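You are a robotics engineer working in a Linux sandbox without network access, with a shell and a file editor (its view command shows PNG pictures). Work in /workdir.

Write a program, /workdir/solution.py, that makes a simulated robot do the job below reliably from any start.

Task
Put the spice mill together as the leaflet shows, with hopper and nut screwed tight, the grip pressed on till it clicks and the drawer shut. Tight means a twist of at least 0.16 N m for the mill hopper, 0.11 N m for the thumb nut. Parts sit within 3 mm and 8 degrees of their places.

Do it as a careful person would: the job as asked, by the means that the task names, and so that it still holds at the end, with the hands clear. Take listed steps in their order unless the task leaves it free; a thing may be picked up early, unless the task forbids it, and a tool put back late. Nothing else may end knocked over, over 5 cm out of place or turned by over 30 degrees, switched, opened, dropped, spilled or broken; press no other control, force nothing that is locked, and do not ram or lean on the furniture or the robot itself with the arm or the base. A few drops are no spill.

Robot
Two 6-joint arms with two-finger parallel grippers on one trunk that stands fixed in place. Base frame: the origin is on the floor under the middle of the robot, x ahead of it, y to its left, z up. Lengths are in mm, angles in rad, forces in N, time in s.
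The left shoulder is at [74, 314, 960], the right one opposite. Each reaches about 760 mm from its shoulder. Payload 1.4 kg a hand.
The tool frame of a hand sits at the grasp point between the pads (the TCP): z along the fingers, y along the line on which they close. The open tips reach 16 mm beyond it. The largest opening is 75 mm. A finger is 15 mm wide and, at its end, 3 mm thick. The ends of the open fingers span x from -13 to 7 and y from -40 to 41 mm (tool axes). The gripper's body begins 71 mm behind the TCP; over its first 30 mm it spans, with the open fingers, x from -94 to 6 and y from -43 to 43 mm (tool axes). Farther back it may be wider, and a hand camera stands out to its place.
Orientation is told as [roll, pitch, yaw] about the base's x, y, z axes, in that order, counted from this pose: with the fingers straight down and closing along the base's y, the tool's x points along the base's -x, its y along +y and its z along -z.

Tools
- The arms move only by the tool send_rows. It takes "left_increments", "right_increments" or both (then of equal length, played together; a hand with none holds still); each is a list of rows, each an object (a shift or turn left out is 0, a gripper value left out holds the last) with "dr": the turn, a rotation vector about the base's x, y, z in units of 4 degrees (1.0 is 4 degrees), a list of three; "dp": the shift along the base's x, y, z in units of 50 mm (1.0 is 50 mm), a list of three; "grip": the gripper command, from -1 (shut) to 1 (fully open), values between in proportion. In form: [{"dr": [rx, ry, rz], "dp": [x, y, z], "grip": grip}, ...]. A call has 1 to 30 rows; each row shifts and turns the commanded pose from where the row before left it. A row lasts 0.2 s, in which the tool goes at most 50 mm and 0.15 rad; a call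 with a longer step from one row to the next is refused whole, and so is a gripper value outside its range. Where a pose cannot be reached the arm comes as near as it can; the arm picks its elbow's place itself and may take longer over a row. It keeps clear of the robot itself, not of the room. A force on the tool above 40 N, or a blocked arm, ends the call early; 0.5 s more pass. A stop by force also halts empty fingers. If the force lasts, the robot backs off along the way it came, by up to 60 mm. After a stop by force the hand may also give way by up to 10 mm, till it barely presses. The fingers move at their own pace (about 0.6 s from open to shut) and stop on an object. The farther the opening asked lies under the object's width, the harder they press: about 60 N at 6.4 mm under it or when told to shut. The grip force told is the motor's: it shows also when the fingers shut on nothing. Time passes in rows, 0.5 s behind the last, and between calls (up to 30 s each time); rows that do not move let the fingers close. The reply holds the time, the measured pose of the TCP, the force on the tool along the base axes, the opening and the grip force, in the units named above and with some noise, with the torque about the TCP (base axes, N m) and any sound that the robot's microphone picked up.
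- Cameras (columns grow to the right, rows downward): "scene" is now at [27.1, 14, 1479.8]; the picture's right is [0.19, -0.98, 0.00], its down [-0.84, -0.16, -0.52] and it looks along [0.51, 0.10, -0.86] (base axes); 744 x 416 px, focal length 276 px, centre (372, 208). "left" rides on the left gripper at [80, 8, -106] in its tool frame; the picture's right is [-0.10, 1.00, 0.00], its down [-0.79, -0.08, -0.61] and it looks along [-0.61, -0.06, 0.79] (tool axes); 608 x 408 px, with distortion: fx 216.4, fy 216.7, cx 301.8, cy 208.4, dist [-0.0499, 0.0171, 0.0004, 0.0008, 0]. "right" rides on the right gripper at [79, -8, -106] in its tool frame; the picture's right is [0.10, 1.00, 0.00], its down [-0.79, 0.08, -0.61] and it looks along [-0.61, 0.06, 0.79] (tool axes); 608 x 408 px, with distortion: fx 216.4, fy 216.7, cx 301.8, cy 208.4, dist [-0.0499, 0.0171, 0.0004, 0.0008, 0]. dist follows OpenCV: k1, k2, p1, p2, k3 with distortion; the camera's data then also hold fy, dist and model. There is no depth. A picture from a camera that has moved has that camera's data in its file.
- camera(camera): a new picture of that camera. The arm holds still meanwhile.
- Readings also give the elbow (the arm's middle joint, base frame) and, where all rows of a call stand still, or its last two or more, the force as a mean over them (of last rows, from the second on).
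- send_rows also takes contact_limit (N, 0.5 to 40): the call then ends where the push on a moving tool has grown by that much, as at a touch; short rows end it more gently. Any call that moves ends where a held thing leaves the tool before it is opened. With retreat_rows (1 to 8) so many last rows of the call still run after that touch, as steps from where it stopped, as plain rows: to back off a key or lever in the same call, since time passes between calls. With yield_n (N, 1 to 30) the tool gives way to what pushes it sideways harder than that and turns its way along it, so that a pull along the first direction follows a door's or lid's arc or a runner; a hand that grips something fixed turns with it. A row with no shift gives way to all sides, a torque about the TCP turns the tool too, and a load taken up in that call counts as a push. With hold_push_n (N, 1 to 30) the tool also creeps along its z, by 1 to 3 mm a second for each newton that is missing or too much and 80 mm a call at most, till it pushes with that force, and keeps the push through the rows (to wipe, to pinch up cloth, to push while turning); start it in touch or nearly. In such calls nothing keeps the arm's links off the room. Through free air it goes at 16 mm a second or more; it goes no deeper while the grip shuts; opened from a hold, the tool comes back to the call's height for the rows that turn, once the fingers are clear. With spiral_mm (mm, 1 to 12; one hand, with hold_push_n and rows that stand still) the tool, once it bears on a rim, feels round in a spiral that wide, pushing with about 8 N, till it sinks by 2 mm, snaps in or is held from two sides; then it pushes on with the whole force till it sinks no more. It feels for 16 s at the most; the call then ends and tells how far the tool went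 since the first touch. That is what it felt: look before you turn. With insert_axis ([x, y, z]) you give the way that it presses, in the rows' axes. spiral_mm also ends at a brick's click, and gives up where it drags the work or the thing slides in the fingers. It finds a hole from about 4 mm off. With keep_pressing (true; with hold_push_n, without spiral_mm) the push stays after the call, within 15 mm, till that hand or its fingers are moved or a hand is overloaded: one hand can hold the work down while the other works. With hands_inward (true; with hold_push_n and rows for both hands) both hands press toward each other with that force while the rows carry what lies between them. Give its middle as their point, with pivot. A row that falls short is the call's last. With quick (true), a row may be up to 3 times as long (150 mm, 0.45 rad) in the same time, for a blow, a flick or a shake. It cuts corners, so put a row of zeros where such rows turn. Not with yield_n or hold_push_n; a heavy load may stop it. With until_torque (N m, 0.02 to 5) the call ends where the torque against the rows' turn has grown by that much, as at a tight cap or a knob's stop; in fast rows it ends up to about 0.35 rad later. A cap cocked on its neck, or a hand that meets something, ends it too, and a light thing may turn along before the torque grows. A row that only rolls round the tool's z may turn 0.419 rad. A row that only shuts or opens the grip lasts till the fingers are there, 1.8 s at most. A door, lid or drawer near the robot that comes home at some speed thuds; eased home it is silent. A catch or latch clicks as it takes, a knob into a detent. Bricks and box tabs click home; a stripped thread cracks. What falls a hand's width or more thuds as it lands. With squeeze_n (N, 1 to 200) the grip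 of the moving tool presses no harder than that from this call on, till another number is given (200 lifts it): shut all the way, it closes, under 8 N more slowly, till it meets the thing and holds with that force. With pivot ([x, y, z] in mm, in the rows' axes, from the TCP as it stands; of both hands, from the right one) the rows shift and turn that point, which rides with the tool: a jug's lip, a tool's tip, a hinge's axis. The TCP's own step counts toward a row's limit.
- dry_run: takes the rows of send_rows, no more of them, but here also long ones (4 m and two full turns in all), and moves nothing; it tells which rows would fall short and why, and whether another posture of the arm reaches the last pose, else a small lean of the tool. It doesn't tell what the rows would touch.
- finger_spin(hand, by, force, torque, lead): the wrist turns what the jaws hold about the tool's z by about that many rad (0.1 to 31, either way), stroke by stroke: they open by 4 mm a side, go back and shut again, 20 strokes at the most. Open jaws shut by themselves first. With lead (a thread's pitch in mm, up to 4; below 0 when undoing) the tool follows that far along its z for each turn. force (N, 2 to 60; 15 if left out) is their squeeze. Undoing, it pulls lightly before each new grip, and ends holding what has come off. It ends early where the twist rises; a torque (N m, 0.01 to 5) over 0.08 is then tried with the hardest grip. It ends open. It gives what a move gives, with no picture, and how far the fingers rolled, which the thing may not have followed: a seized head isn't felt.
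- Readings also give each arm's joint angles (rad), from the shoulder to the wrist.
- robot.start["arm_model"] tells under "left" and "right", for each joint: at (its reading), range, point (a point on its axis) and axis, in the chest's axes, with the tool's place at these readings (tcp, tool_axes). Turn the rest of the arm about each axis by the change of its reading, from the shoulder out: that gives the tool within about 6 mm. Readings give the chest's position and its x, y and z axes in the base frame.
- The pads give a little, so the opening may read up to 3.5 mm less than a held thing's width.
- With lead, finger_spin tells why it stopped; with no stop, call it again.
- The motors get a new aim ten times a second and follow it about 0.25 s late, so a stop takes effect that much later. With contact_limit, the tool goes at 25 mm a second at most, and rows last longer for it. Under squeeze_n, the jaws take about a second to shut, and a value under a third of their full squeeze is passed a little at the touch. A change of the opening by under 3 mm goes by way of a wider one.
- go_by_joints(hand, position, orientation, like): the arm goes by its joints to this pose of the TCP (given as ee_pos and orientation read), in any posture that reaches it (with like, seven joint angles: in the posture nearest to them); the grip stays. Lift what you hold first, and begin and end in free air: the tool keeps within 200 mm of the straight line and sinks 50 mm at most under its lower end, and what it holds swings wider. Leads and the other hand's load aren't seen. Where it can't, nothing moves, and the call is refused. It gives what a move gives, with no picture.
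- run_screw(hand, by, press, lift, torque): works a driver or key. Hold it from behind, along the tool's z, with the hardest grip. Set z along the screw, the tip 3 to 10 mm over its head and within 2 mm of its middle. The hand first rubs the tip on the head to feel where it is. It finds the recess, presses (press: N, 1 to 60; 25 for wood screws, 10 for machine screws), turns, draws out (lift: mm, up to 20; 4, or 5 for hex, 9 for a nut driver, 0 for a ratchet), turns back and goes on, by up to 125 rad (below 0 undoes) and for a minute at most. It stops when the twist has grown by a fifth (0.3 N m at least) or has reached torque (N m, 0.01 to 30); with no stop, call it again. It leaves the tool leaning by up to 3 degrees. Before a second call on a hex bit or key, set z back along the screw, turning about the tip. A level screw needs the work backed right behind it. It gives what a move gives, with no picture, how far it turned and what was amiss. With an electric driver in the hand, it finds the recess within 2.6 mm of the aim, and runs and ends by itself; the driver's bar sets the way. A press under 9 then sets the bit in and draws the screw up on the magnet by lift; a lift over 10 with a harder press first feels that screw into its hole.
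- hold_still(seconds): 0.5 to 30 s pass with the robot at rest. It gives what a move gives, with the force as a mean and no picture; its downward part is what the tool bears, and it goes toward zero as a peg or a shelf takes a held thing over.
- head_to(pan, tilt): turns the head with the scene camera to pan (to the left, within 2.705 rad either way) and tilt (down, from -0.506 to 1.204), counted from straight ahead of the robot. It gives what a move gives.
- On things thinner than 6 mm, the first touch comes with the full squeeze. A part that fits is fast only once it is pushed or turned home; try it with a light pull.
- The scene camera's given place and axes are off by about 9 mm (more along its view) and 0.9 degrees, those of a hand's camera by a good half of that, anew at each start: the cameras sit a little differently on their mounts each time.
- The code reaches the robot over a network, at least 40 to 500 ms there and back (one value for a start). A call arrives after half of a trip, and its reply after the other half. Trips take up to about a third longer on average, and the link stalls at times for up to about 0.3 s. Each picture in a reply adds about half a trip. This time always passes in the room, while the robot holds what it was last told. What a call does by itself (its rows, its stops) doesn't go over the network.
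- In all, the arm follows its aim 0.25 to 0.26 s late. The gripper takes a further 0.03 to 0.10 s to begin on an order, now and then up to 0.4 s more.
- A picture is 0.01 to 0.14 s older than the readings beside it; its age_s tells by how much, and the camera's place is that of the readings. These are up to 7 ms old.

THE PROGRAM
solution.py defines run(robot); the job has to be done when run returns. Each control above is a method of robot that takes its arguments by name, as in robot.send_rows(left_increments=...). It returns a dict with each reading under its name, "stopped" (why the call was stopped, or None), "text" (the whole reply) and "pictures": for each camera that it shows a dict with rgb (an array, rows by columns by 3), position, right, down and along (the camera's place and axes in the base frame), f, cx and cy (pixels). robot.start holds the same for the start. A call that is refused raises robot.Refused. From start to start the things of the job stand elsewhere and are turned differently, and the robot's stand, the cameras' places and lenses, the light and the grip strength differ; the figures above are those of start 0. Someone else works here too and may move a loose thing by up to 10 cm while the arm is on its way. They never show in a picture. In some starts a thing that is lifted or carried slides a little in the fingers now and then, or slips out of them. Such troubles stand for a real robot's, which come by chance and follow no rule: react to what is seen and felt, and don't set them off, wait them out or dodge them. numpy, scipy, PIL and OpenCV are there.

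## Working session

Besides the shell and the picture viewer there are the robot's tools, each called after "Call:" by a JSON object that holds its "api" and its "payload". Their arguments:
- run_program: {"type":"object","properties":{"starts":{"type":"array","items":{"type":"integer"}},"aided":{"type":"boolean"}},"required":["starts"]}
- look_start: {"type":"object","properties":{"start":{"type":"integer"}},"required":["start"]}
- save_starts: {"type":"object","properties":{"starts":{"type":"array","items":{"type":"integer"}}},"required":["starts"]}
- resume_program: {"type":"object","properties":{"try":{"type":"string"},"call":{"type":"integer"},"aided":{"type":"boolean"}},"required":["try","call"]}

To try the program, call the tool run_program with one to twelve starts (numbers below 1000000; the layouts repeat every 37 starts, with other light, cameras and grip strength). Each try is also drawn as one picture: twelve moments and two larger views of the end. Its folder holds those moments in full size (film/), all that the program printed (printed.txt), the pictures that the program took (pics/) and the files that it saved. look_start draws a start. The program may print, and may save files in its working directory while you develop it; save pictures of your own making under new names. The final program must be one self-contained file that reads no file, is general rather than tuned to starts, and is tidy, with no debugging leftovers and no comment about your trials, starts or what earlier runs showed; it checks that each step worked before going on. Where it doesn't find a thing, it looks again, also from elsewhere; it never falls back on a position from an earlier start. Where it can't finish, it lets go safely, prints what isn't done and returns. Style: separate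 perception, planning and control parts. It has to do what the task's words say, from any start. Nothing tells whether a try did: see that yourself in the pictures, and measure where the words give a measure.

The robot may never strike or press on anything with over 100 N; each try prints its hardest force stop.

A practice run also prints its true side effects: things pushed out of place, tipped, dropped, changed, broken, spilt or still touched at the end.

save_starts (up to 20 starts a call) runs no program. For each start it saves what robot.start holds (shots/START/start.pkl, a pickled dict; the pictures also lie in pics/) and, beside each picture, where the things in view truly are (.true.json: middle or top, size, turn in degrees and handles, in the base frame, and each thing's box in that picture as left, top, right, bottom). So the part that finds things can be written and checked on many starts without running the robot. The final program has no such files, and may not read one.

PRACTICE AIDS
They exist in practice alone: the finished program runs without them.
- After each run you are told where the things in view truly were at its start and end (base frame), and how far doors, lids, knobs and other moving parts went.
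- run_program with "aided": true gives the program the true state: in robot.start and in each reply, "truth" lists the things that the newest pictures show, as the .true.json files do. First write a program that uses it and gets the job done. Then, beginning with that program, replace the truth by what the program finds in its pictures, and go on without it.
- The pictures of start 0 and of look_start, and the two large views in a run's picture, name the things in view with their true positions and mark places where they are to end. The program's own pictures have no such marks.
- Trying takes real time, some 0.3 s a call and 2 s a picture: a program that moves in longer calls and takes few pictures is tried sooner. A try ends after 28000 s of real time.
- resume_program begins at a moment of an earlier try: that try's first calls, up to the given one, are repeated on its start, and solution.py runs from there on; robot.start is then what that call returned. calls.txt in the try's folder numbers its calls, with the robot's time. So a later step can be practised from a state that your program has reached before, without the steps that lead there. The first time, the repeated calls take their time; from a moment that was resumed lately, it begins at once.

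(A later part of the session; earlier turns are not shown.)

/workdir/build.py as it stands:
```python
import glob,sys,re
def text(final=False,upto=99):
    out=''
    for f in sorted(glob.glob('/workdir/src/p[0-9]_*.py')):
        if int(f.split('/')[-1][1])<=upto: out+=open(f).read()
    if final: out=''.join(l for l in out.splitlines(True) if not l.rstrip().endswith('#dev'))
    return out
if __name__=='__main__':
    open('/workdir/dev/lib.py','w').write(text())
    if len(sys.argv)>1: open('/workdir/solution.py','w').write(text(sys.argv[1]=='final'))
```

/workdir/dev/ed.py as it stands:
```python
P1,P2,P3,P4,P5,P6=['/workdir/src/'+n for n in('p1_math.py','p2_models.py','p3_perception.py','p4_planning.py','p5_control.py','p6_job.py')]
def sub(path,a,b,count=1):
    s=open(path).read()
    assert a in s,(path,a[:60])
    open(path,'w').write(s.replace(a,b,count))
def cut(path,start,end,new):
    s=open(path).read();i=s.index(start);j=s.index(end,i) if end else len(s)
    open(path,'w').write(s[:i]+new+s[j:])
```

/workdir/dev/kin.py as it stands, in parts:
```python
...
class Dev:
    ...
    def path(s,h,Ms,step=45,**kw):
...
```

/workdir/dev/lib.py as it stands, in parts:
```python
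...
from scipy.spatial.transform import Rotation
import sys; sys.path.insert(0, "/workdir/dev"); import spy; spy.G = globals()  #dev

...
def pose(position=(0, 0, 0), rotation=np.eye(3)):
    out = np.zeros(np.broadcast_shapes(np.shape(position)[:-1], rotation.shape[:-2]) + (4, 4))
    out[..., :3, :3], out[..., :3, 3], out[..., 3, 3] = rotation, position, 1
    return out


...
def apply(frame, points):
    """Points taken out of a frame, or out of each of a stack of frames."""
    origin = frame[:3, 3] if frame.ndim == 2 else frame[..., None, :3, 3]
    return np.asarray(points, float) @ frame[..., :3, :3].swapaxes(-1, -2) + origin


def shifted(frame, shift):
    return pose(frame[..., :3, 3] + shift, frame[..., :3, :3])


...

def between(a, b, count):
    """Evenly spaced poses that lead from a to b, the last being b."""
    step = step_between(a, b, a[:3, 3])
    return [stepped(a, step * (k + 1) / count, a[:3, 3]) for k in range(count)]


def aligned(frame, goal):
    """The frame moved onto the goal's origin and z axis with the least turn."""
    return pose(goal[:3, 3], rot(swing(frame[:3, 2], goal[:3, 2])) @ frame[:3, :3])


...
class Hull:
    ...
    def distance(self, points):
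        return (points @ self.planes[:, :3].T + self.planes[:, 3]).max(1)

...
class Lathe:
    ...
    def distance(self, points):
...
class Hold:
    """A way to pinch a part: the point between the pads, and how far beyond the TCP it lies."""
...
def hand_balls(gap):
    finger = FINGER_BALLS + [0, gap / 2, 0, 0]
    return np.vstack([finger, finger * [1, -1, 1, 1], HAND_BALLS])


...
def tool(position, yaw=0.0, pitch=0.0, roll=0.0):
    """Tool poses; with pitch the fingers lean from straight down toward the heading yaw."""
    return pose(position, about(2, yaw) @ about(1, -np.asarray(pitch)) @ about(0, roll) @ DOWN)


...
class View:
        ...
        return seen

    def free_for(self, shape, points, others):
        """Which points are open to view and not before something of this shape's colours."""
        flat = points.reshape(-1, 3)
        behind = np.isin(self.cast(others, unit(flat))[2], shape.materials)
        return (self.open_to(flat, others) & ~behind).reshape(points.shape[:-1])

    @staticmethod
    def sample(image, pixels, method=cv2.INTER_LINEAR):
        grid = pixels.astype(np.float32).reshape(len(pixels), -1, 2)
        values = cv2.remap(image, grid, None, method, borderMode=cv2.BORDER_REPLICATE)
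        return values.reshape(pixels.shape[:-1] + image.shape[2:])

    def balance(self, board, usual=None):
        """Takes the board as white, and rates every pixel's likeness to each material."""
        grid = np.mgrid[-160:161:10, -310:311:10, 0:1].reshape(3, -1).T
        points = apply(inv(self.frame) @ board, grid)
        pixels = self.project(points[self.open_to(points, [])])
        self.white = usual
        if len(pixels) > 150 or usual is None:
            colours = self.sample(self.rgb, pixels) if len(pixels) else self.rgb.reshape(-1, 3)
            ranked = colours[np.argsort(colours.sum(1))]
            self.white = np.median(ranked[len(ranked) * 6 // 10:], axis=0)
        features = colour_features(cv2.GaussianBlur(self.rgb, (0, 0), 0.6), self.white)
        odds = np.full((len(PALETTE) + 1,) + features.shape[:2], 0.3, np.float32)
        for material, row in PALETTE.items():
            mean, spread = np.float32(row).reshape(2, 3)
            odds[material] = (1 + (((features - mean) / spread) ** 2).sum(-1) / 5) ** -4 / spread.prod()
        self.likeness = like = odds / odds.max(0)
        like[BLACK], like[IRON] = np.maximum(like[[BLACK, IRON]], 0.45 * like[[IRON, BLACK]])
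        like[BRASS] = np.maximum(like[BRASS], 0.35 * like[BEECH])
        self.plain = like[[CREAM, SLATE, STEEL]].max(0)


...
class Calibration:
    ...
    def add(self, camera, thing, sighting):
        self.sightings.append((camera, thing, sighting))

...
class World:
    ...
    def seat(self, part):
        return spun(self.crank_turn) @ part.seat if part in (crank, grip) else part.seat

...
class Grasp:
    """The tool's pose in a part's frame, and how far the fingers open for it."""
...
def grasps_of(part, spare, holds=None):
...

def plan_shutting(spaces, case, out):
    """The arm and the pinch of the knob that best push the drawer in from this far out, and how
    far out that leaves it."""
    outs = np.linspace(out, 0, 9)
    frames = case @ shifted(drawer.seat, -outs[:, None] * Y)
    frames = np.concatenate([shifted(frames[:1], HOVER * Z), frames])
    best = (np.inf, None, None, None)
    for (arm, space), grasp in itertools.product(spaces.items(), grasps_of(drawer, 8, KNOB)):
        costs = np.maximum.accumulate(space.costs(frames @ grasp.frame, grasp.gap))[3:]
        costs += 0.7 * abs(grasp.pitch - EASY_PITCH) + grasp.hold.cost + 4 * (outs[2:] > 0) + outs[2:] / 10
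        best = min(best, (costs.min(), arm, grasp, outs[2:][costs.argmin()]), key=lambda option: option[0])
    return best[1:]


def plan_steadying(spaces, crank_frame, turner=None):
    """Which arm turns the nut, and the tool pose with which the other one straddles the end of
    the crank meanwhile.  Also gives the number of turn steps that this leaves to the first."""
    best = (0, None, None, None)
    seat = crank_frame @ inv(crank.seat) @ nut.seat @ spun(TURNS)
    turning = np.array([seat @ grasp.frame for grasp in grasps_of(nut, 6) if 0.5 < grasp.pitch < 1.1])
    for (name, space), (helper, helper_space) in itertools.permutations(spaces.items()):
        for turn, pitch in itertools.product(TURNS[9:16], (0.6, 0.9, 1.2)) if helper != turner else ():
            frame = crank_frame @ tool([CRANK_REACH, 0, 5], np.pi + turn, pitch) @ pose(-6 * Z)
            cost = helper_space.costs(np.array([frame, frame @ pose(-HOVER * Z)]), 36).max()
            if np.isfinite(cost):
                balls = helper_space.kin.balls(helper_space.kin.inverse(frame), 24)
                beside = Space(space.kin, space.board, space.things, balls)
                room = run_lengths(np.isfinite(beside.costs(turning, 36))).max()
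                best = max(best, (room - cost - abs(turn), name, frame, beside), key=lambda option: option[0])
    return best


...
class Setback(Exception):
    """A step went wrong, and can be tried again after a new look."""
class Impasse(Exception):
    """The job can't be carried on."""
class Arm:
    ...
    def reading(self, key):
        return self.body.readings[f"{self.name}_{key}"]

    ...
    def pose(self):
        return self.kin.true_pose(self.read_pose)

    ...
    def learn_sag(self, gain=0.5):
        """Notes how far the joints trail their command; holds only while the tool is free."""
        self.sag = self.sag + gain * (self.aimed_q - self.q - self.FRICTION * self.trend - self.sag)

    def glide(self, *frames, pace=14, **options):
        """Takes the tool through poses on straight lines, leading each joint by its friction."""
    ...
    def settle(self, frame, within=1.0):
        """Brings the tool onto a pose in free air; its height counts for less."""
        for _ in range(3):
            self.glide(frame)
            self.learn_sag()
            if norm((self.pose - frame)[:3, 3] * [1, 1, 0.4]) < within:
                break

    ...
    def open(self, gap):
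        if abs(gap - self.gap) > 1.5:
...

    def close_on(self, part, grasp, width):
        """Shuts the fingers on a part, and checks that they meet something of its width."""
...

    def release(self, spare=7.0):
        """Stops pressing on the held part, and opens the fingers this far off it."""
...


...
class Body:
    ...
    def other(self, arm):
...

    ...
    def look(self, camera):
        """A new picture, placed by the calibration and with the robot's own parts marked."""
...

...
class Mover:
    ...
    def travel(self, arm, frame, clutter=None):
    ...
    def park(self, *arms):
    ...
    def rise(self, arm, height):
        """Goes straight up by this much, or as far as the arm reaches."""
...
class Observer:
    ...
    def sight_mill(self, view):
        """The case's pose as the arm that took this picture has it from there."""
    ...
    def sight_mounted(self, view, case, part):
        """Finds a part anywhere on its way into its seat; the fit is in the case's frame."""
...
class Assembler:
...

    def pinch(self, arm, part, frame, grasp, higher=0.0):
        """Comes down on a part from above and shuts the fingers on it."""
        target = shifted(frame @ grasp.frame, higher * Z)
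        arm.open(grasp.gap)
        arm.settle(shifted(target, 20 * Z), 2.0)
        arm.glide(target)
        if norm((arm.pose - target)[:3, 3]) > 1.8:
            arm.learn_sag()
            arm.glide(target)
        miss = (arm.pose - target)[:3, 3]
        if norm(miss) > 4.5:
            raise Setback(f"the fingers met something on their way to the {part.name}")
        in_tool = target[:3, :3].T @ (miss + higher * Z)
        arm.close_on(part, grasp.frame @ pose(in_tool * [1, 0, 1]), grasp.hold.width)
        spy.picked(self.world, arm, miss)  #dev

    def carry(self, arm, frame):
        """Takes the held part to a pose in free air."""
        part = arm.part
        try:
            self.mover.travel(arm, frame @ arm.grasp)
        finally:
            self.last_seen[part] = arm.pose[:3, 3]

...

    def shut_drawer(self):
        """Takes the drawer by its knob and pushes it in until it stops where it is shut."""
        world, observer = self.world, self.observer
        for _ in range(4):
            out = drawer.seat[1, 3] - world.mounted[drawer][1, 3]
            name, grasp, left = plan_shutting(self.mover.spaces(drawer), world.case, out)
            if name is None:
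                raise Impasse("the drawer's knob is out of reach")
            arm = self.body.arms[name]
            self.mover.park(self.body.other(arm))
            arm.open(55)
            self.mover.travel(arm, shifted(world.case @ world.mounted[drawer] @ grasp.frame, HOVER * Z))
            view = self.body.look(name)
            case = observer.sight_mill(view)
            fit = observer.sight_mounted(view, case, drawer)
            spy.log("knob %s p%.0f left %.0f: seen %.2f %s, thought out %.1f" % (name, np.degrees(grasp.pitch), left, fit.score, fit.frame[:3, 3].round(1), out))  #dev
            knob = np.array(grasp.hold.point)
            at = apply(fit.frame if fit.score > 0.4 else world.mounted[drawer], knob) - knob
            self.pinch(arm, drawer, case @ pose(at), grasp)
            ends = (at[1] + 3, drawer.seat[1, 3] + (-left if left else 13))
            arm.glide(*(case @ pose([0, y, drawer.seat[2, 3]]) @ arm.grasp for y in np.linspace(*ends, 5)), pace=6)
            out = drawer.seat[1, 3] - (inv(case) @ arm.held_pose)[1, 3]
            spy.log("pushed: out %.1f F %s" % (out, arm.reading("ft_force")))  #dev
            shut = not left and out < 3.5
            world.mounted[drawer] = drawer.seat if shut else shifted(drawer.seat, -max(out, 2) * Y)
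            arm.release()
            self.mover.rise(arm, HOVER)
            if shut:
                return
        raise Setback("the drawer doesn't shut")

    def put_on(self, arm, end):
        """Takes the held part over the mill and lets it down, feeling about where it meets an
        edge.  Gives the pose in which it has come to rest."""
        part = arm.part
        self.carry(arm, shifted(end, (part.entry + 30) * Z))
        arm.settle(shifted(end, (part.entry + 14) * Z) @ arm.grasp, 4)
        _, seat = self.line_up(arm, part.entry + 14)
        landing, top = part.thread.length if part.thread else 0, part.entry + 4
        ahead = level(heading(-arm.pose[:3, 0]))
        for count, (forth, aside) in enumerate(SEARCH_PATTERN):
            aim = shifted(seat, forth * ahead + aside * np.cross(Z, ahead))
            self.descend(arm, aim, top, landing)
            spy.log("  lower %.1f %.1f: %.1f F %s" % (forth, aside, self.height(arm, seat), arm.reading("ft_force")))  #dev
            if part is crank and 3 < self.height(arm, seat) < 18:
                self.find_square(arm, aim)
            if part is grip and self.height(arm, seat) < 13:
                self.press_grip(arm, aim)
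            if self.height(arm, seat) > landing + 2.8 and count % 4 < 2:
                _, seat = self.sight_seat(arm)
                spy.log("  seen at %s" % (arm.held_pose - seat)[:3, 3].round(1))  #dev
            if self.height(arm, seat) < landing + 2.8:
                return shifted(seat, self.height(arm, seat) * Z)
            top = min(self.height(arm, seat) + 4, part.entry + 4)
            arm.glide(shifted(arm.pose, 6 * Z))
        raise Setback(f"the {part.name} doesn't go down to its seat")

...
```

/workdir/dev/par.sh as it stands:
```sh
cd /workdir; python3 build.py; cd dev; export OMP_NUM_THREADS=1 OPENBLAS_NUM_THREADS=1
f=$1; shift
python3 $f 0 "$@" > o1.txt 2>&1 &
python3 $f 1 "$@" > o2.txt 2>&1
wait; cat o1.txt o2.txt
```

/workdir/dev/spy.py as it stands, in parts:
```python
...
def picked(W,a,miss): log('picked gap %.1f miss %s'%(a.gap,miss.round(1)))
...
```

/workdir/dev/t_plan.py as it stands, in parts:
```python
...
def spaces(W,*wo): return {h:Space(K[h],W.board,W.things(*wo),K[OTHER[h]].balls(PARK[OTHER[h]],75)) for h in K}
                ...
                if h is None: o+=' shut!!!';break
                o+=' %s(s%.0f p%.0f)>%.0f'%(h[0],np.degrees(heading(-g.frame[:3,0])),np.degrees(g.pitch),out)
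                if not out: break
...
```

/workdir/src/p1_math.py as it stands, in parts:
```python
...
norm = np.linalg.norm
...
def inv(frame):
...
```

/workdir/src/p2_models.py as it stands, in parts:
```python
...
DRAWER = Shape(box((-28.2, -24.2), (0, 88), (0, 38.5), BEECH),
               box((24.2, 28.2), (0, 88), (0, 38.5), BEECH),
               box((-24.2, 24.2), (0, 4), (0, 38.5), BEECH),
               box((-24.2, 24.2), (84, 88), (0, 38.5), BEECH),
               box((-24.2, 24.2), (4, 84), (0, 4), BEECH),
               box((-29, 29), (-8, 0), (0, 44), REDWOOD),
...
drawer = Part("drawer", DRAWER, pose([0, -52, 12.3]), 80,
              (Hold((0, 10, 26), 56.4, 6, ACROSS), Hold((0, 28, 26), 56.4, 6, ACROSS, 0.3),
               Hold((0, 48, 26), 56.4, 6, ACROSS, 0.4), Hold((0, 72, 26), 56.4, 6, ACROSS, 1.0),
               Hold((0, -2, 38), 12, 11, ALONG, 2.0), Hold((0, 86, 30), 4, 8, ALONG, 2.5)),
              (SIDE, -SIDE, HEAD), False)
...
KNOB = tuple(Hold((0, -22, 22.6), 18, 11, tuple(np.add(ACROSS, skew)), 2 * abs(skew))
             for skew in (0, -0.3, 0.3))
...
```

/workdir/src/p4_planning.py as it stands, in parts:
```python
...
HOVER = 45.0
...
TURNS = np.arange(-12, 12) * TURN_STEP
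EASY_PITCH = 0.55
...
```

```bash
cd /workdir/dev && cat > /tmp/e1.py <<'EOF'
import sys;sys.path.insert(0,'/workdir/dev')
from ed import *
cut(P4,'def plan_shutting(','def plan_steadying(','''def knob_pushes():
    """Ways to set the shut fingers against the end of the drawer's knob."""
    hold, balls = Hold((0, -29, 22.6), 0, 6, cost=2.5), hand_balls(0)
    for spin, pitch in itertools.product(TURNS[::2], TURNS[12:17]):
        for frame in shifted(tool(hold.point, spin, pitch) @ pose(-hold.depth * Z), -np.arange(12)[:, None] * Y):
            if (DRAWER.distance(apply(frame, balls[:, :3]), 60) > balls[:, 3]).all():
                yield Grasp(hold, pitch, 0, frame)
                break


def plan_shutting(spaces, case, out):
    """The arm and the grasp that best push the drawer in from this far out, and how far out that
    leaves it.  While it would droop, it has to be held."""
    outs = np.linspace(out, 0, 9)
    frames = case @ shifted(drawer.seat, -outs[:, None] * Y)
    frames = np.concatenate([shifted(frames[:1], HOVER * Z), frames])
    grasps = grasps_of(drawer, 8, KNOB + drawer.holds[:1]) + list(knob_pushes() if out < 55 else ())
    best = (np.inf, None, None, None)
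    for (arm, space), grasp in itertools.product(spaces.items(), grasps):
        costs = np.maximum.accumulate(space.costs(frames @ grasp.frame, grasp.gap))[3:]
        costs += 0.7 * abs(grasp.pitch - EASY_PITCH) + grasp.hold.cost + 4 * (outs[2:] > 0) + outs[2:] / 10
        best = min(best, (costs.min(), arm, grasp, outs[2:][costs.argmin()]), key=lambda option: option[0])
    return best[1:]


''')
cut(P6,'    def pinch(self','    def carry(','''    @staticmethod
    def come_down(arm, target, gap):
        """Lowers the empty hand onto a pose; gives by how much it misses that."""
        arm.open(gap)
        arm.settle(shifted(target, 20 * Z), 2.0)
        arm.glide(target)
        if norm((arm.pose - target)[:3, 3]) > 1.8:
            arm.learn_sag()
            arm.glide(target)
        miss = (arm.pose - target)[:3, 3]
        if norm(miss) > 4.5:
            raise Setback("the fingers met something on their way down")
        return miss

    def pinch(self, arm, part, frame, grasp, higher=0.0):
        """Comes down on a part from above and shuts the fingers on it."""
        target = shifted(frame @ grasp.frame, higher * Z)
        miss = self.come_down(arm, target, grasp.gap)
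        in_tool = target[:3, :3].T @ (miss + higher * Z)
        arm.close_on(part, grasp.frame @ pose(in_tool * [1, 0, 1]), grasp.hold.width)
        spy.picked(self.world, arm, miss)  #dev

''')
cut(P6,'    def shut_drawer(self','    def put_on(','''    def shut_drawer(self):
        """Pushes the drawer in by its knob until it stops where it is shut."""
        world, observer = self.world, self.observer
        for _ in range(4):
            out = drawer.seat[1, 3] - world.mounted[drawer][1, 3]
            name, grasp, left = plan_shutting(self.mover.spaces(drawer), world.case, out)
            if name is None:
                raise Impasse("the drawer's knob is out of reach")
            arm = self.body.arms[name]
            self.mover.park(self.body.other(arm))
            arm.open(max(grasp.gap, 55))
            self.mover.travel(arm, shifted(world.case @ world.mounted[drawer] @ grasp.frame, HOVER * Z))
            view = self.body.look(name)
            case = observer.sight_mill(view)
            fit = observer.sight_mounted(view, case, drawer)
            spy.log("knob %s gap %.0f p%.0f left %.0f: seen %.2f %s, thought out %.1f" % (name, grasp.gap, np.degrees(grasp.pitch), left, fit.score, fit.frame[:3, 3].round(1), out))  #dev
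            point = np.array(grasp.hold.point)
            at = apply(fit.frame if fit.score > 0.4 else world.mounted[drawer], point) - point
            out = self.push_drawer(arm, case, at, grasp, left)
            shut = not left and out < 3.5
            world.mounted[drawer] = drawer.seat if shut else shifted(drawer.seat, -max(out, 2) * Y)
            self.mover.rise(arm, HOVER)
            if shut:
                return
        raise Setback("the drawer doesn't shut")

    def push_drawer(self, arm, case, at, grasp, left):
        """Pushes the drawer from this place until it is `left` short of shut; gives how far out it stays."""
        if grasp.gap:
            self.pinch(arm, drawer, case @ pose(at), grasp)
        else:
            self.come_down(arm, case @ pose(at - 5 * Y) @ grasp.frame, 0)
        held = arm.grasp if arm.part else grasp.frame
        depths = np.linspace(at[1] + 3, drawer.seat[1, 3] + (-left if left else 13), 5)
        arm.glide(*(case @ pose([0, depth, drawer.seat[2, 3]]) @ held for depth in depths), pace=6)
        out = drawer.seat[1, 3] - (inv(case) @ arm.pose @ inv(held))[1, 3]
        spy.log("pushed: out %.1f F %s" % (out, arm.reading("ft_force")))  #dev
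        if arm.part:
            arm.release()
        else:
            arm.glide(shifted(arm.pose, -8 * case[:3, 1]))
        return out

''')
cut(P1,'def between(','def aligned(','')
EOF
python3 /tmp/e1.py; grep -n 'between(' ../src/*.py | grep -v step_between | grep -v angle_between; sed -i "s/o+=' %s(s%.0f p%.0f)>%.0f'%(h\[0\],/o+=' %s(g%.0f s%.0f p%.0f)>%.0f'%(h[0],g.gap,/" t_plan.py; time bash par.sh t_plan.py $(seq 0 36) | sort -n
```

```text
../src/p4_planning.py:119:            stops = self.stops_between(ends, gap, load)
../src/p4_planning.py:131:    def stops_between(self, ends, gap, load):
 0 dra:R*(p30>30 c4.7)11L(p15>15 c1.5)12 out52 l(g34 s90 p45)>0 push rin:L(p30>30 c0.6)12 spi:L(p30>30 c0.1)22 hop:L(p29>45 c2.1)12 cov:L(p30>30 c0.3)12 col:L(p30>30 c0.3)12 cra:<0>R(p45>45 c3.1)12 thu:[left 11]L(p30>30 c1.8)22 gri:R(p45>45 c0.5)12 8s
 1 aside:thuL*(p30>30 c3.2) dra:L(p15>15 c1.8)12 out52 l(g34 s90 p45)>0 push rin:L(p30>30 c0.5)12 spi:L(p30>30 c0.1)22 hop:L(p30>30 c1.7)12 cov:L(p30>30 c0.3)12 col:L(p30>30 c0.1)12 cra:<0>L(p30>30 c3.6)22 thu:[left 11]L(p30>30 c1.7)12 gri:L(p30>30 c0.1)21 6s
 2 aside:covR*(p30>30 c3.2) aside:thuL*(p30>30 c3.1) dra:R(p40>30 c0.6)12 out38 r(g34 s90 p45)>0 push rin:R(p30>30 c0.6)12 spi:L(p45>45 c0.5)22 hop:R(p45>45 c2.5)22 cov:R(p30>30 c0.3)22 col:L(p45>45 c0.5)12 cra:<0>R*(p30>30 c7.0)11R(p45>45 c2.7)12 thu:[left 7]L(p45>45 c3.8)22 gri:R(p30>30 c0.1)12 9s
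 3 dra:L(p15>15 c3.0)22 out52 r(g0 s-150 p0)>0 push rin:L(p30>30 c0.9)22 spi:L(p30>30 c0.1)22 hop:L(p30>30 c1.7)12 cov:L(p30>30 c0.3)12 col:R(p30>30 c0.1)22 cra:<0>L(p30>30 c1.7)22 thu:[left 12]L(p45>45 c2.0)22 gri:L(p30>30 c0.1)22 7s
 4 dra:L*(p30>30 c4.8)21R(p15>15 c1.7)12 out52 l(g34 s90 p45)>0 push rin:L(p30>30 c0.5)12 spi:L(p30>30 c0.1)22 hop:L(p45>45 c2.2)12 cov:R(p30>30 c0.3)22 col:L(p30>30 c0.1)11 cra:<0>R(p45>45 c2.6)12 thu:[left 10]R*(p30>30 c5.5)12L(p30>30 c2.2)22 gri:R(p30>30 c0.1)12 8s
 5 dra:R(p30>30 c1.6)12 out38 l(g34 s90 p45)>0 push rin:L(p30>30 c0.5)12 spi:L(p30>30 c0.1)22 hop:L(p45>45 c2.5)12 cov:L(p30>30 c0.3)12 col:L(p30>30 c0.1)11 cra:<0>R*(p30>30 c6.1)11L(p45>45 c2.6)22 thu:[left 9]R*(p30>30 c5.6)11L(p45>45 c2.4)22 gri:L(p45>45 c0.5)22 8s
 6 dra:R(p30>30 c0.2)12 out38 l(g34 s90 p45)>0 push rin:L(p30>30 c0.5)11 spi:L(p30>30 c0.1)22 hop:L(p45>45 c2.2)12 cov:L(p30>30 c0.3)12 col:L(p-3>30 c0.7)12 cra:<0>R(p45>45 c5.0)12 thu:[left 9]R*(p30>30 c5.6)11L(p45>45 c2.4)22 gri:R(p45>45 c0.5)12 6s
 7 aside:craR*(p30>30 c3.1) dra:R*(p36>30 c5.4)12L(p15>15 c1.5)22 out52 l(g34 s90 p45)>0 push rin:L(p30>30 c0.7)12 spi:L(p30>30 c0.1)22 hop:L(p45>45 c2.3)12 cov:L(p10>30 c0.7)12 col:L(p-13>30 c0.7)12 cra:<0>R*(p30>30 c5.5)22L(p45>45 c2.2)12 thu:[left 10]R*(p30>30 c5.7)12L(p30>30 c2.2)22 gri:R(p30>30 c0.1)12 13s
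 8 aside:rinR*(p30>30 c3.2) dra:R(p30>30 c4.0)13 out64 r(g34 s90 p45)>0 push rin:R(p30>30 c0.5)22 spi:L(p30>30 c0.1)22 hop:L(p45>45 c2.8)12 cov:L(p45>45 c0.7)12 col:R(p30>30 c0.2)22 cra:<0>R*(p30>30 c7.2)12R(p45>45 c3.0)12 thu:[left 9]L(p45>45 c2.7)22 gri:R(p30>30 c0.1)12 9s
 9 aside:griR*(p30>30 c3.1) dra:R(p15>15 c0.7)11 out38 r(g34 s-90 p-15)>0 push rin:L(p4>30 c1.0)12 spi:L(p30>30 c0.1)21 hop:R(p30>30 c1.5)22 cov:L(p30>30 c0.3)11 col:R(p30>30 c0.1)21 cra:<0>R(p23>15 c2.9)11 thu:[right 13]R(p30>30 c1.7)12 gri:R(p30>30 c0.1)12 5s
10 dra:R(p15>15 c1.5)12 out52 r(g34 s90 p45)>0 push rin:L(p30>30 c0.5)12 spi:L(p30>30 c0.1)22 hop:R(p45>45 c2.2)22 cov:R(p30>30 c0.3)22 col:L(p30>30 c0.2)11 cra:<0>R(p30>30 c2.2)12 thu:[left 10]R*(p30>30 c5.7)11L(p45>45 c2.6)22 gri:R(p33>-45 c2.0)12 7s
11 dra:R*(p24>15 c13.0)11R(p30>30 c8.2)11 out52 r(g0 s30 p30)>0 push rin:L(p30>30 c0.5)12 spi:L(p30>30 c0.1)21 hop:L(p30>30 c1.8)12 cov:L(p30>30 c0.3)12 col:L(p30>30 c0.1)12 cra:<0>R*(p45>45 c9.2)12L(p30>30 c3.8)12 thu:[right 10]R(p45>45 c2.2)12 gri:L(p30>30 c0.1)22 9s
12 dra:L*(p30>30 c4.7)21R(p15>15 c1.6)12 out52 l(g34 s90 p45)>0 push rin:L(p30>30 c0.5)12 spi:L(p30>30 c0.1)22 hop:L(p45>45 c2.4)12 cov:L(p15>30 c0.6)12 col:R(p30>30 c0.1)22 cra:<0>R*(p39>30 c5.9)12L(p45>45 c2.2)22 thu:[left 10]L(p30>30 c2.2)22 gri:R(p30>30 c0.1)12 10s
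13 dra:R(p15>15 c3.0)12 out52 l(g34 s90 p45)>0 push rin:L(p30>30 c0.5)12 spi:L(p30>30 c0.1)22 hop:L(p45>45 c2.3)12 cov:L(p30>30 c0.3)12 col:L(p30>30 c0.2)12 cra:<0>R(p45>45 c2.7)12 thu:[left 10]L(p45>45 c2.4)22 gri:R(p30>30 c0.1)12 5s
14 dra:L(p15>15 c1.6)22 out52 r(g34 s90 p45)>0 push rin:L(p30>30 c0.6)11 spi:L(p30>30 c0.1)22 hop:L(p45>45 c2.7)12 cov:L(p45>45 c0.7)12 col:L(p-30>60 c1.5)12 cra:<0>R(p45>45 c2.8)12 thu:[left 9]L(p45>45 c2.6)22 gri:R(p33>-45 c2.2)12 6s
15 dra:R(p30>30 c1.6)12 out38 l(g34 s90 p45)>0 push rin:L(p30>30 c0.5)12 spi:L(p30>30 c0.1)22 hop:L(p45>45 c2.4)12 cov:L(p30>30 c0.3)12 col:L(p30>30 c0.1)12 cra:<0>R*(p30>30 c5.7)11L(p45>45 c2.5)22 thu:[left 9]R*(p30>30 c5.7)11L(p45>45 c2.4)22 gri:R(p33>-45 c2.2)12 8s
16 aside:craR*(p30>30 c3.1) dra:L(p15>15 c1.6)12 out52 l(g34 s90 p45)>0 push rin:L(p0>30 c1.0)12 spi:L(p30>30 c0.1)22 hop:L(p28>45 c2.1)12 cov:L(p30>30 c0.3)12 col:L(p30>30 c0.1)12 cra:<0>L(p30>30 c2.3)12 thu:[left 11]L(p45>45 c2.8)22 gri:R(p45>45 c0.5)12 7s
17 aside:colL*(p30>30 c3.5) aside:griL*(p30>30 c3.4) dra:L(p15>15 c1.5)22 out52 r(g0 s150 p30)>0 push rin:L(p30>30 c0.5)12 spi:L(p30>30 c0.1)22 hop:L(p30>30 c1.5)12 cov:L(p30>30 c0.3)22 col:L(p30>30 c0.1)22 cra:<0>L(p45>45 c4.8)22 thu:[left 11]R*(p-30>150 c8.4)12L(p-30>60 c3.3)22 gri:L(p30>30 c0.1)12 7s
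18 dra:R(p15>15 c1.5)12 out52 l(g34 s90 p45)>0 push rin:L(p12>30 c0.9)11 spi:L(p30>30 c0.1)22 hop:L(p45>45 c2.2)12 cov:R(p30>30 c0.3)22 col:L(p30>30 c0.3)22 cra:<0>R*(p30>30 c5.6)11L(p45>45 c2.2)22 thu:[left 10]L(p45>45 c2.4)22 gri:R(p30>30 c0.1)12 9s
19 aside:griR*(p45>45 c4.1) dra:R(p15>15 c3.2)12 out64 r(g34 s-90 p0)>0 push rin:L(p30>30 c0.6)11 spi:L(p30>30 c0.1)22 hop:L(p30>30 c1.8)12 cov:L(p14>30 c0.5)12 col:L(p30>30 c0.5)12 cra:<0>L(p-0>0 c3.2)11 thu:[left 12]L(p30>30 c1.5)22 gri:R(p45>45 c0.5)12 6s
20 aside:griL*(p30>30 c3.1) dra:R(p8>15 c3.4)12 out52 r(g34 s90 p45)>0 push rin:L(p30>30 c0.5)11 spi:L(p30>30 c0.1)22 hop:L(p43>60 c2.8)12 cov:R(p30>30 c0.4)22 col:R(p30>30 c0.2)12 cra:<0>R*(p15>15 c6.9)11R(p45>45 c2.7)12 thu:[left 9]R*(p30>30 c5.8)11L(p45>45 c2.6)22 gri:R(p30>30 c0.1)12 8s
21 aside:thuR*(p30>30 c3.1) dra:R(p30>30 c1.7)12 out38 l(g34 s90 p45)>0 push rin:L(p30>30 c0.6)12 spi:L(p30>30 c0.1)22 hop:L(p45>45 c2.1)12 cov:L(p30>30 c0.3)12 col:L(p30>30 c0.1)12 cra:<0>L(p37>45 c4.1)21 thu:[left 10]L(p30>30 c2.0)22 gri:R(p45>45 c0.5)12 5s
22 dra:L(p15>15 c1.6)22 out52 r(g34 s-107 p-15)>0 push rin:L(p30>30 c0.5)12 spi:L(p30>30 c0.1)22 hop:L(p22>45 c2.2)12 cov:L(p30>30 c0.3)12 col:R(p30>30 c0.1)22 cra:<0>R*(p30>30 c5.2)12L(p30>30 c1.7)22 thu:[left 12]L(p45>45 c2.2)22 gri:R(p30>30 c0.1)12 9s
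23 dra:R(p45>45 c2.4)12 out52 l(g34 s90 p45)>0 push rin:L(p30>30 c0.5)12 spi:L(p30>30 c0.1)22 hop:L(p30>30 c1.7)12 cov:L(p30>30 c0.3)11 col:L(p30>30 c0.3)22 cra:<0>R*(p30>30 c5.7)11L(p30>30 c2.2)22 thu:[left 11]R*(p30>120 c6.8)11L(p-30>60 c3.3)22 gri:L(p30>30 c0.1)21 9s
24 aside:thuR*(p30>30 c3.1) dra:L(p15>15 c1.6)22 out52 l(g34 s90 p45)>0 push rin:L(p30>30 c0.5)12 spi:L(p30>30 c0.1)22 hop:L(p45>45 c2.2)12 cov:L(p30>30 c0.3)12 col:L(p38>75 c1.1)11 cra:<0>R*(p30>30 c9.5)11L(p45>45 c2.4)22 thu:[left 9]L(p45>45 c2.4)22 gri:R(p45>45 c0.5)12 7s
25 aside:colL*(p30>30 c3.1) dra:R*(p45>45 c5.7)12L(p30>30 c0.2)12 out38 r(g34 s90 p45)>0 push rin:L(p45>45 c0.9)12 spi:L(p45>45 c0.5)22 hop:L(p39>60 c3.3)12 cov:R(p45>45 c0.7)22 col:L(p45>45 c0.5)12 cra:<-150>R*(p23>-15 c11.9)11L(p45>45 c3.7)22 thu:[right 6]R(p45>45 c4.0)12 gri:R(p45>45 c0.7)12 12s
26 aside:griR*(p30>30 c3.1) dra:L(p15>15 c3.0)22 out52 r(g34 s-107 p-15)>0 push rin:L(p30>30 c0.7)12 spi:L(p30>30 c0.1)22 hop:L(p30>30 c1.7)12 cov:L(p13>30 c0.6)12 col:L(p30>30 c0.1)12 cra:<0>R(p45>45 c2.9)12 thu:[left 11]L(p30>30 c1.6)22 gri:L(p30>30 c0.3)12 6s
27 aside:griR*(p30>30 c3.2) dra:R(p6>15 c3.2)12 out52 l(g34 s90 p45)>0 push rin:L(p30>30 c0.5)12 spi:L(p30>30 c0.1)22 hop:L(p30>30 c1.8)12 cov:L(p30>30 c0.3)12 col:L(p30>30 c0.1)12 cra:<0>R*(p30>30 c5.3)11L(p30>30 c2.1)22 thu:[left 11]L(p45>45 c2.4)22 gri:L(p30>30 c0.2)12 8s
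28 dra:R(p45>45 c2.5)12 out52 l(g34 s90 p45)>0 push rin:L(p30>30 c0.5)12 spi:L(p30>30 c0.1)22 hop:L(p16>30 c2.0)12 cov:L(p30>30 c0.3)12 col:L(p30>30 c0.2)12 cra:<0>L(p45>45 c2.2)22 thu:[left 11]L(p45>45 c2.2)22 gri:L(p30>30 c0.1)22 5s
29 dra:L(p15>15 c3.0)12 out52 r(g34 s-107 p-15)>0 push rin:L(p30>30 c0.5)12 spi:L(p30>30 c0.1)22 hop:L(p30>30 c1.7)12 cov:L(p30>30 c0.5)22 col:L(p30>30 c0.3)12 cra:<0>R(p45>45 c3.3)12 thu:[left 11]L(p30>30 c1.7)22 gri:L(p30>30 c0.1)22 5s
30 aside:covR*(p30>30 c3.5) dra:R(p30>30 c0.2)12 out38 l(g34 s90 p45)>0 push rin:L(p30>30 c0.5)12 spi:L(p30>30 c0.1)22 hop:L(p45>45 c2.2)12 cov:L(p30>30 c0.3)22 col:L(p30>30 c0.1)12 cra:<0>R*(p30>30 c5.7)11L(p45>45 c2.5)22 thu:[left 9]L(p45>45 c2.4)22 gri:R(p45>45 c0.5)12 7s
31 dra:R*(p30>30 c7.2)11L(p30>30 c0.1)22 out38 l(g34 s90 p45)>0 push rin:L(p30>30 c0.5)12 spi:L(p30>30 c0.1)22 hop:L(p45>45 c2.1)12 cov:L(p30>30 c0.3)12 col:L(p-30>60 c1.6)12 cra:<0>L(p43>60 c4.7)22 thu:[left 10]R*(p30>-60 c6.9)11L(p-30>60 c3.6)22 gri:R(p45>45 c0.5)12 7s
32 aside:colL*(p30>30 c3.2) aside:thuL*(p30>30 c3.1) dra:R(p30>30 c1.3)12 out38 l(g34 s90 p45)>0 push rin:L(p30>30 c0.5)12 spi:L(p30>30 c0.4)22 hop:L(p45>45 c2.8)12 cov:L(p45>45 c0.7)12 col:L(p45>45 c0.5)12 cra:<0>R*(p30>30 c8.1)11L(p45>45 c4.6)22 thu:[left 9]L(p45>45 c2.9)12 gri:R(p45>45 c0.5)12 7s
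33 aside:colL*(p30>30 c3.1) aside:griL*(p30>30 c3.1) dra:R(p8>0 c5.1)12 out64 l(g34 s-73 p-15)>0 push rin:L(p30>30 c0.5)12 spi:L(p30>30 c0.1)22 hop:R(p30>30 c1.8)22 cov:R(p30>30 c0.3)21 col:R(p30>30 c0.1)22 cra:<0>R(p1>45 c9.3)11 thu:[left 9]R*(p30>30 c5.9)11L(p45>45 c2.6)22 gri:R(p30>30 c0.1)12 8s
34 aside:covR*(p30>30 c3.6) dra:L(p15>15 c1.5)22 out52 r(g34 s-107 p-15)>0 push rin:L(p30>30 c0.5)12 spi:L(p30>30 c0.1)22 hop:L(p30>30 c1.8)12 cov:R(p30>30 c0.3)12 col:L(p30>30 c0.1)12 cra:<0>R(p45>45 c3.3)12 thu:[left 12]R*(p30>30 c4.9)11L(p30>30 c1.7)22 gri:R(p30>30 c0.1)12 6s
35 aside:covR*(p30>30 c3.1) dra:L(p15>15 c1.5)22 out52 r(g34 s-107 p-15)>0 push rin:L(p8>30 c0.9)12 spi:L(p30>30 c0.1)22 hop:L(p30>30 c1.8)12 cov:R(p30>30 c0.3)22 col:L(p29>75 c1.3)12 cra:<0>R(p30>30 c2.7)12 thu:[left 11]L(p30>30 c1.8)22 gri:R(p30>30 c0.1)12 7s
36 aside:covR*(p30>30 c3.1) dra:L(p30>30 c0.1)22 out38 r(g34 s90 p45)>0 push rin:L(p30>30 c0.5)11 spi:L(p30>30 c0.1)22 hop:L(p45>45 c2.7)12 cov:R(p30>30 c0.4)22 col:L(p30>30 c0.3)12 cra:<0>R(p41>30 c6.3)11 thu:[left 9]L(p45>45 c2.6)22 gri:R(p30>30 c0.1)12 7s
real	2m21.403s
user	4m29.698s
sys	0m4.913s
```

```bash
cd /workdir && cat > dev/names.py <<'EOF'
"""poor man's pyflakes: undefined globals, unused globals/attributes, long lines"""
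import ast,builtins,symtable,sys,re
sys.path.insert(0,'/workdir');import build
src=build.text(True);top=symtable.symtable(src,'s','exec');defined={s.get_name() for s in top.get_symbols() if s.is_assigned() or s.is_imported() or s.is_namespace()}
def walk(t):
    for s in t.get_symbols():
        if s.is_global() and s.is_referenced() and s.get_name() not in defined and not hasattr(builtins,s.get_name()): print('undefined',s.get_name(),'in',t.get_name())
        if t.get_type()=='function' and s.is_local() and not s.is_referenced() and s.get_name() not in('_','self') and not any(s.get_name() in c.get_identifiers() for c in t.get_children()) and not s.get_name().startswith('.'): print('unused local',s.get_name(),'in',t.get_name())
    for c in t.get_children(): walk(c)
walk(top)
for n in sorted(defined):
    if len(re.findall(r'\b%s\b'%n,src))<2: print('unused global',n)
tree=ast.parse(src);attrs={n.attr for n in ast.walk(tree) if isinstance(n,ast.Attribute) and isinstance(n.ctx,ast.Load)}
stored={n.attr for n in ast.walk(tree) if isinstance(n,ast.Attribute) and isinstance(n.ctx,ast.Store)}
meths=set()
for c in ast.walk(tree):
    if isinstance(c,ast.ClassDef):
        for f in c.body:
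            if isinstance(f,ast.FunctionDef):
                meths.add(f.name)
                if f.name not in attrs and not f.name.startswith('__'): print('unused method',c.name,f.name)
            if isinstance(f,ast.AnnAssign): meths.add(f.target.id)
            if isinstance(f,ast.Assign): meths|={n.id for n in ast.walk(f.targets[0]) if isinstance(n,ast.Name)}
print('stored, never read',stored-attrs)
own=('self','arm','world','observer','mover','body','helper','part','fit','view','move','grasp','space','hold','thread','kin','calibration')
for n in ast.walk(tree):
    if isinstance(n,ast.Attribute) and (getattr(n.value,'id',None) in own or getattr(n.value,'attr',None) in own) and n.attr not in meths|stored: print('unknown attribute',n.attr,n.lineno)
print('lines',src.count('\n'),'longest',max(map(len,src.splitlines())))
EOF
python3 dev/names.py; python3 build.py dev; head -c 600 solution.py; free -m
```

```text
unused local eye in edges
unused local spacing in edges
unused local around in __init__
unused local turn in edges
unused local gap in fingers
unused local spare in fingers
unused local side in fingers
unused local z in fingers
unused local elbow in balls
unused local motor in balls
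unused local back in cast
unused local spacing in outline
unused local outward in ways_to_lie
unused local floor in ways_to_lie
unused local least in detect
unused local ways in locate
unused local region in locate
unused local count in locate
unused local middle in confirmed
unused local mount in find_fingers
unused local cuff in find_fingers
unused local index in solve
unused local frame in free_turn
unused local centre in free_turn
unused local gap in free_turn
unused local angles in free_turn
unused local free in run_lengths
unused local way in run_lengths
unused local ways in mount_costs
unused local lift in plan_move
unused local least in via_rests
unused local to_go in via_rests
unused local seat in plan_steadying
unused local without in spaces
unused local point in lambda
unused local misfits in calibrate
unused local reach in look_at
unused local bearing in look_at
unused local tilt in verify
stored, never read set()
unknown attribute sum 785
lines 2474 longest 120
"""Assembles the spice mill in the order of its leaflet.

Lengths are in mm, angles in rad, poses are 4 x 4 matrices.  The file has these parts:
geometry, models, perception, planning, control and the job itself.
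"""
import copy
import functools
import itertools
from dataclasses import dataclass

import cv2
import numpy as np
from scipy import ndimage
from scipy.spatial import ConvexHull
from scipy.spatial.distance import cdist
from scipy.spatial.transform import Rotation
import sys; sys.path.insert(0, "/workdir/dev"); import spy; spy.G = globals()  #dev

# ====================================               total        used        free      shared  buff/cache   available
Mem:            3987         301        3770          13          78        3686
Swap:              0           0           0
```

```bash
cd /workdir && grep -h END runs/02[5-7]*/log.txt | head -20; df -h /workdir | tail -1; du -sh runs
```

```text
1 4001s c2209 #351 END cpu 340
/dev/vda        252G  3.0G   79G   4% /
1.4G	runs
```

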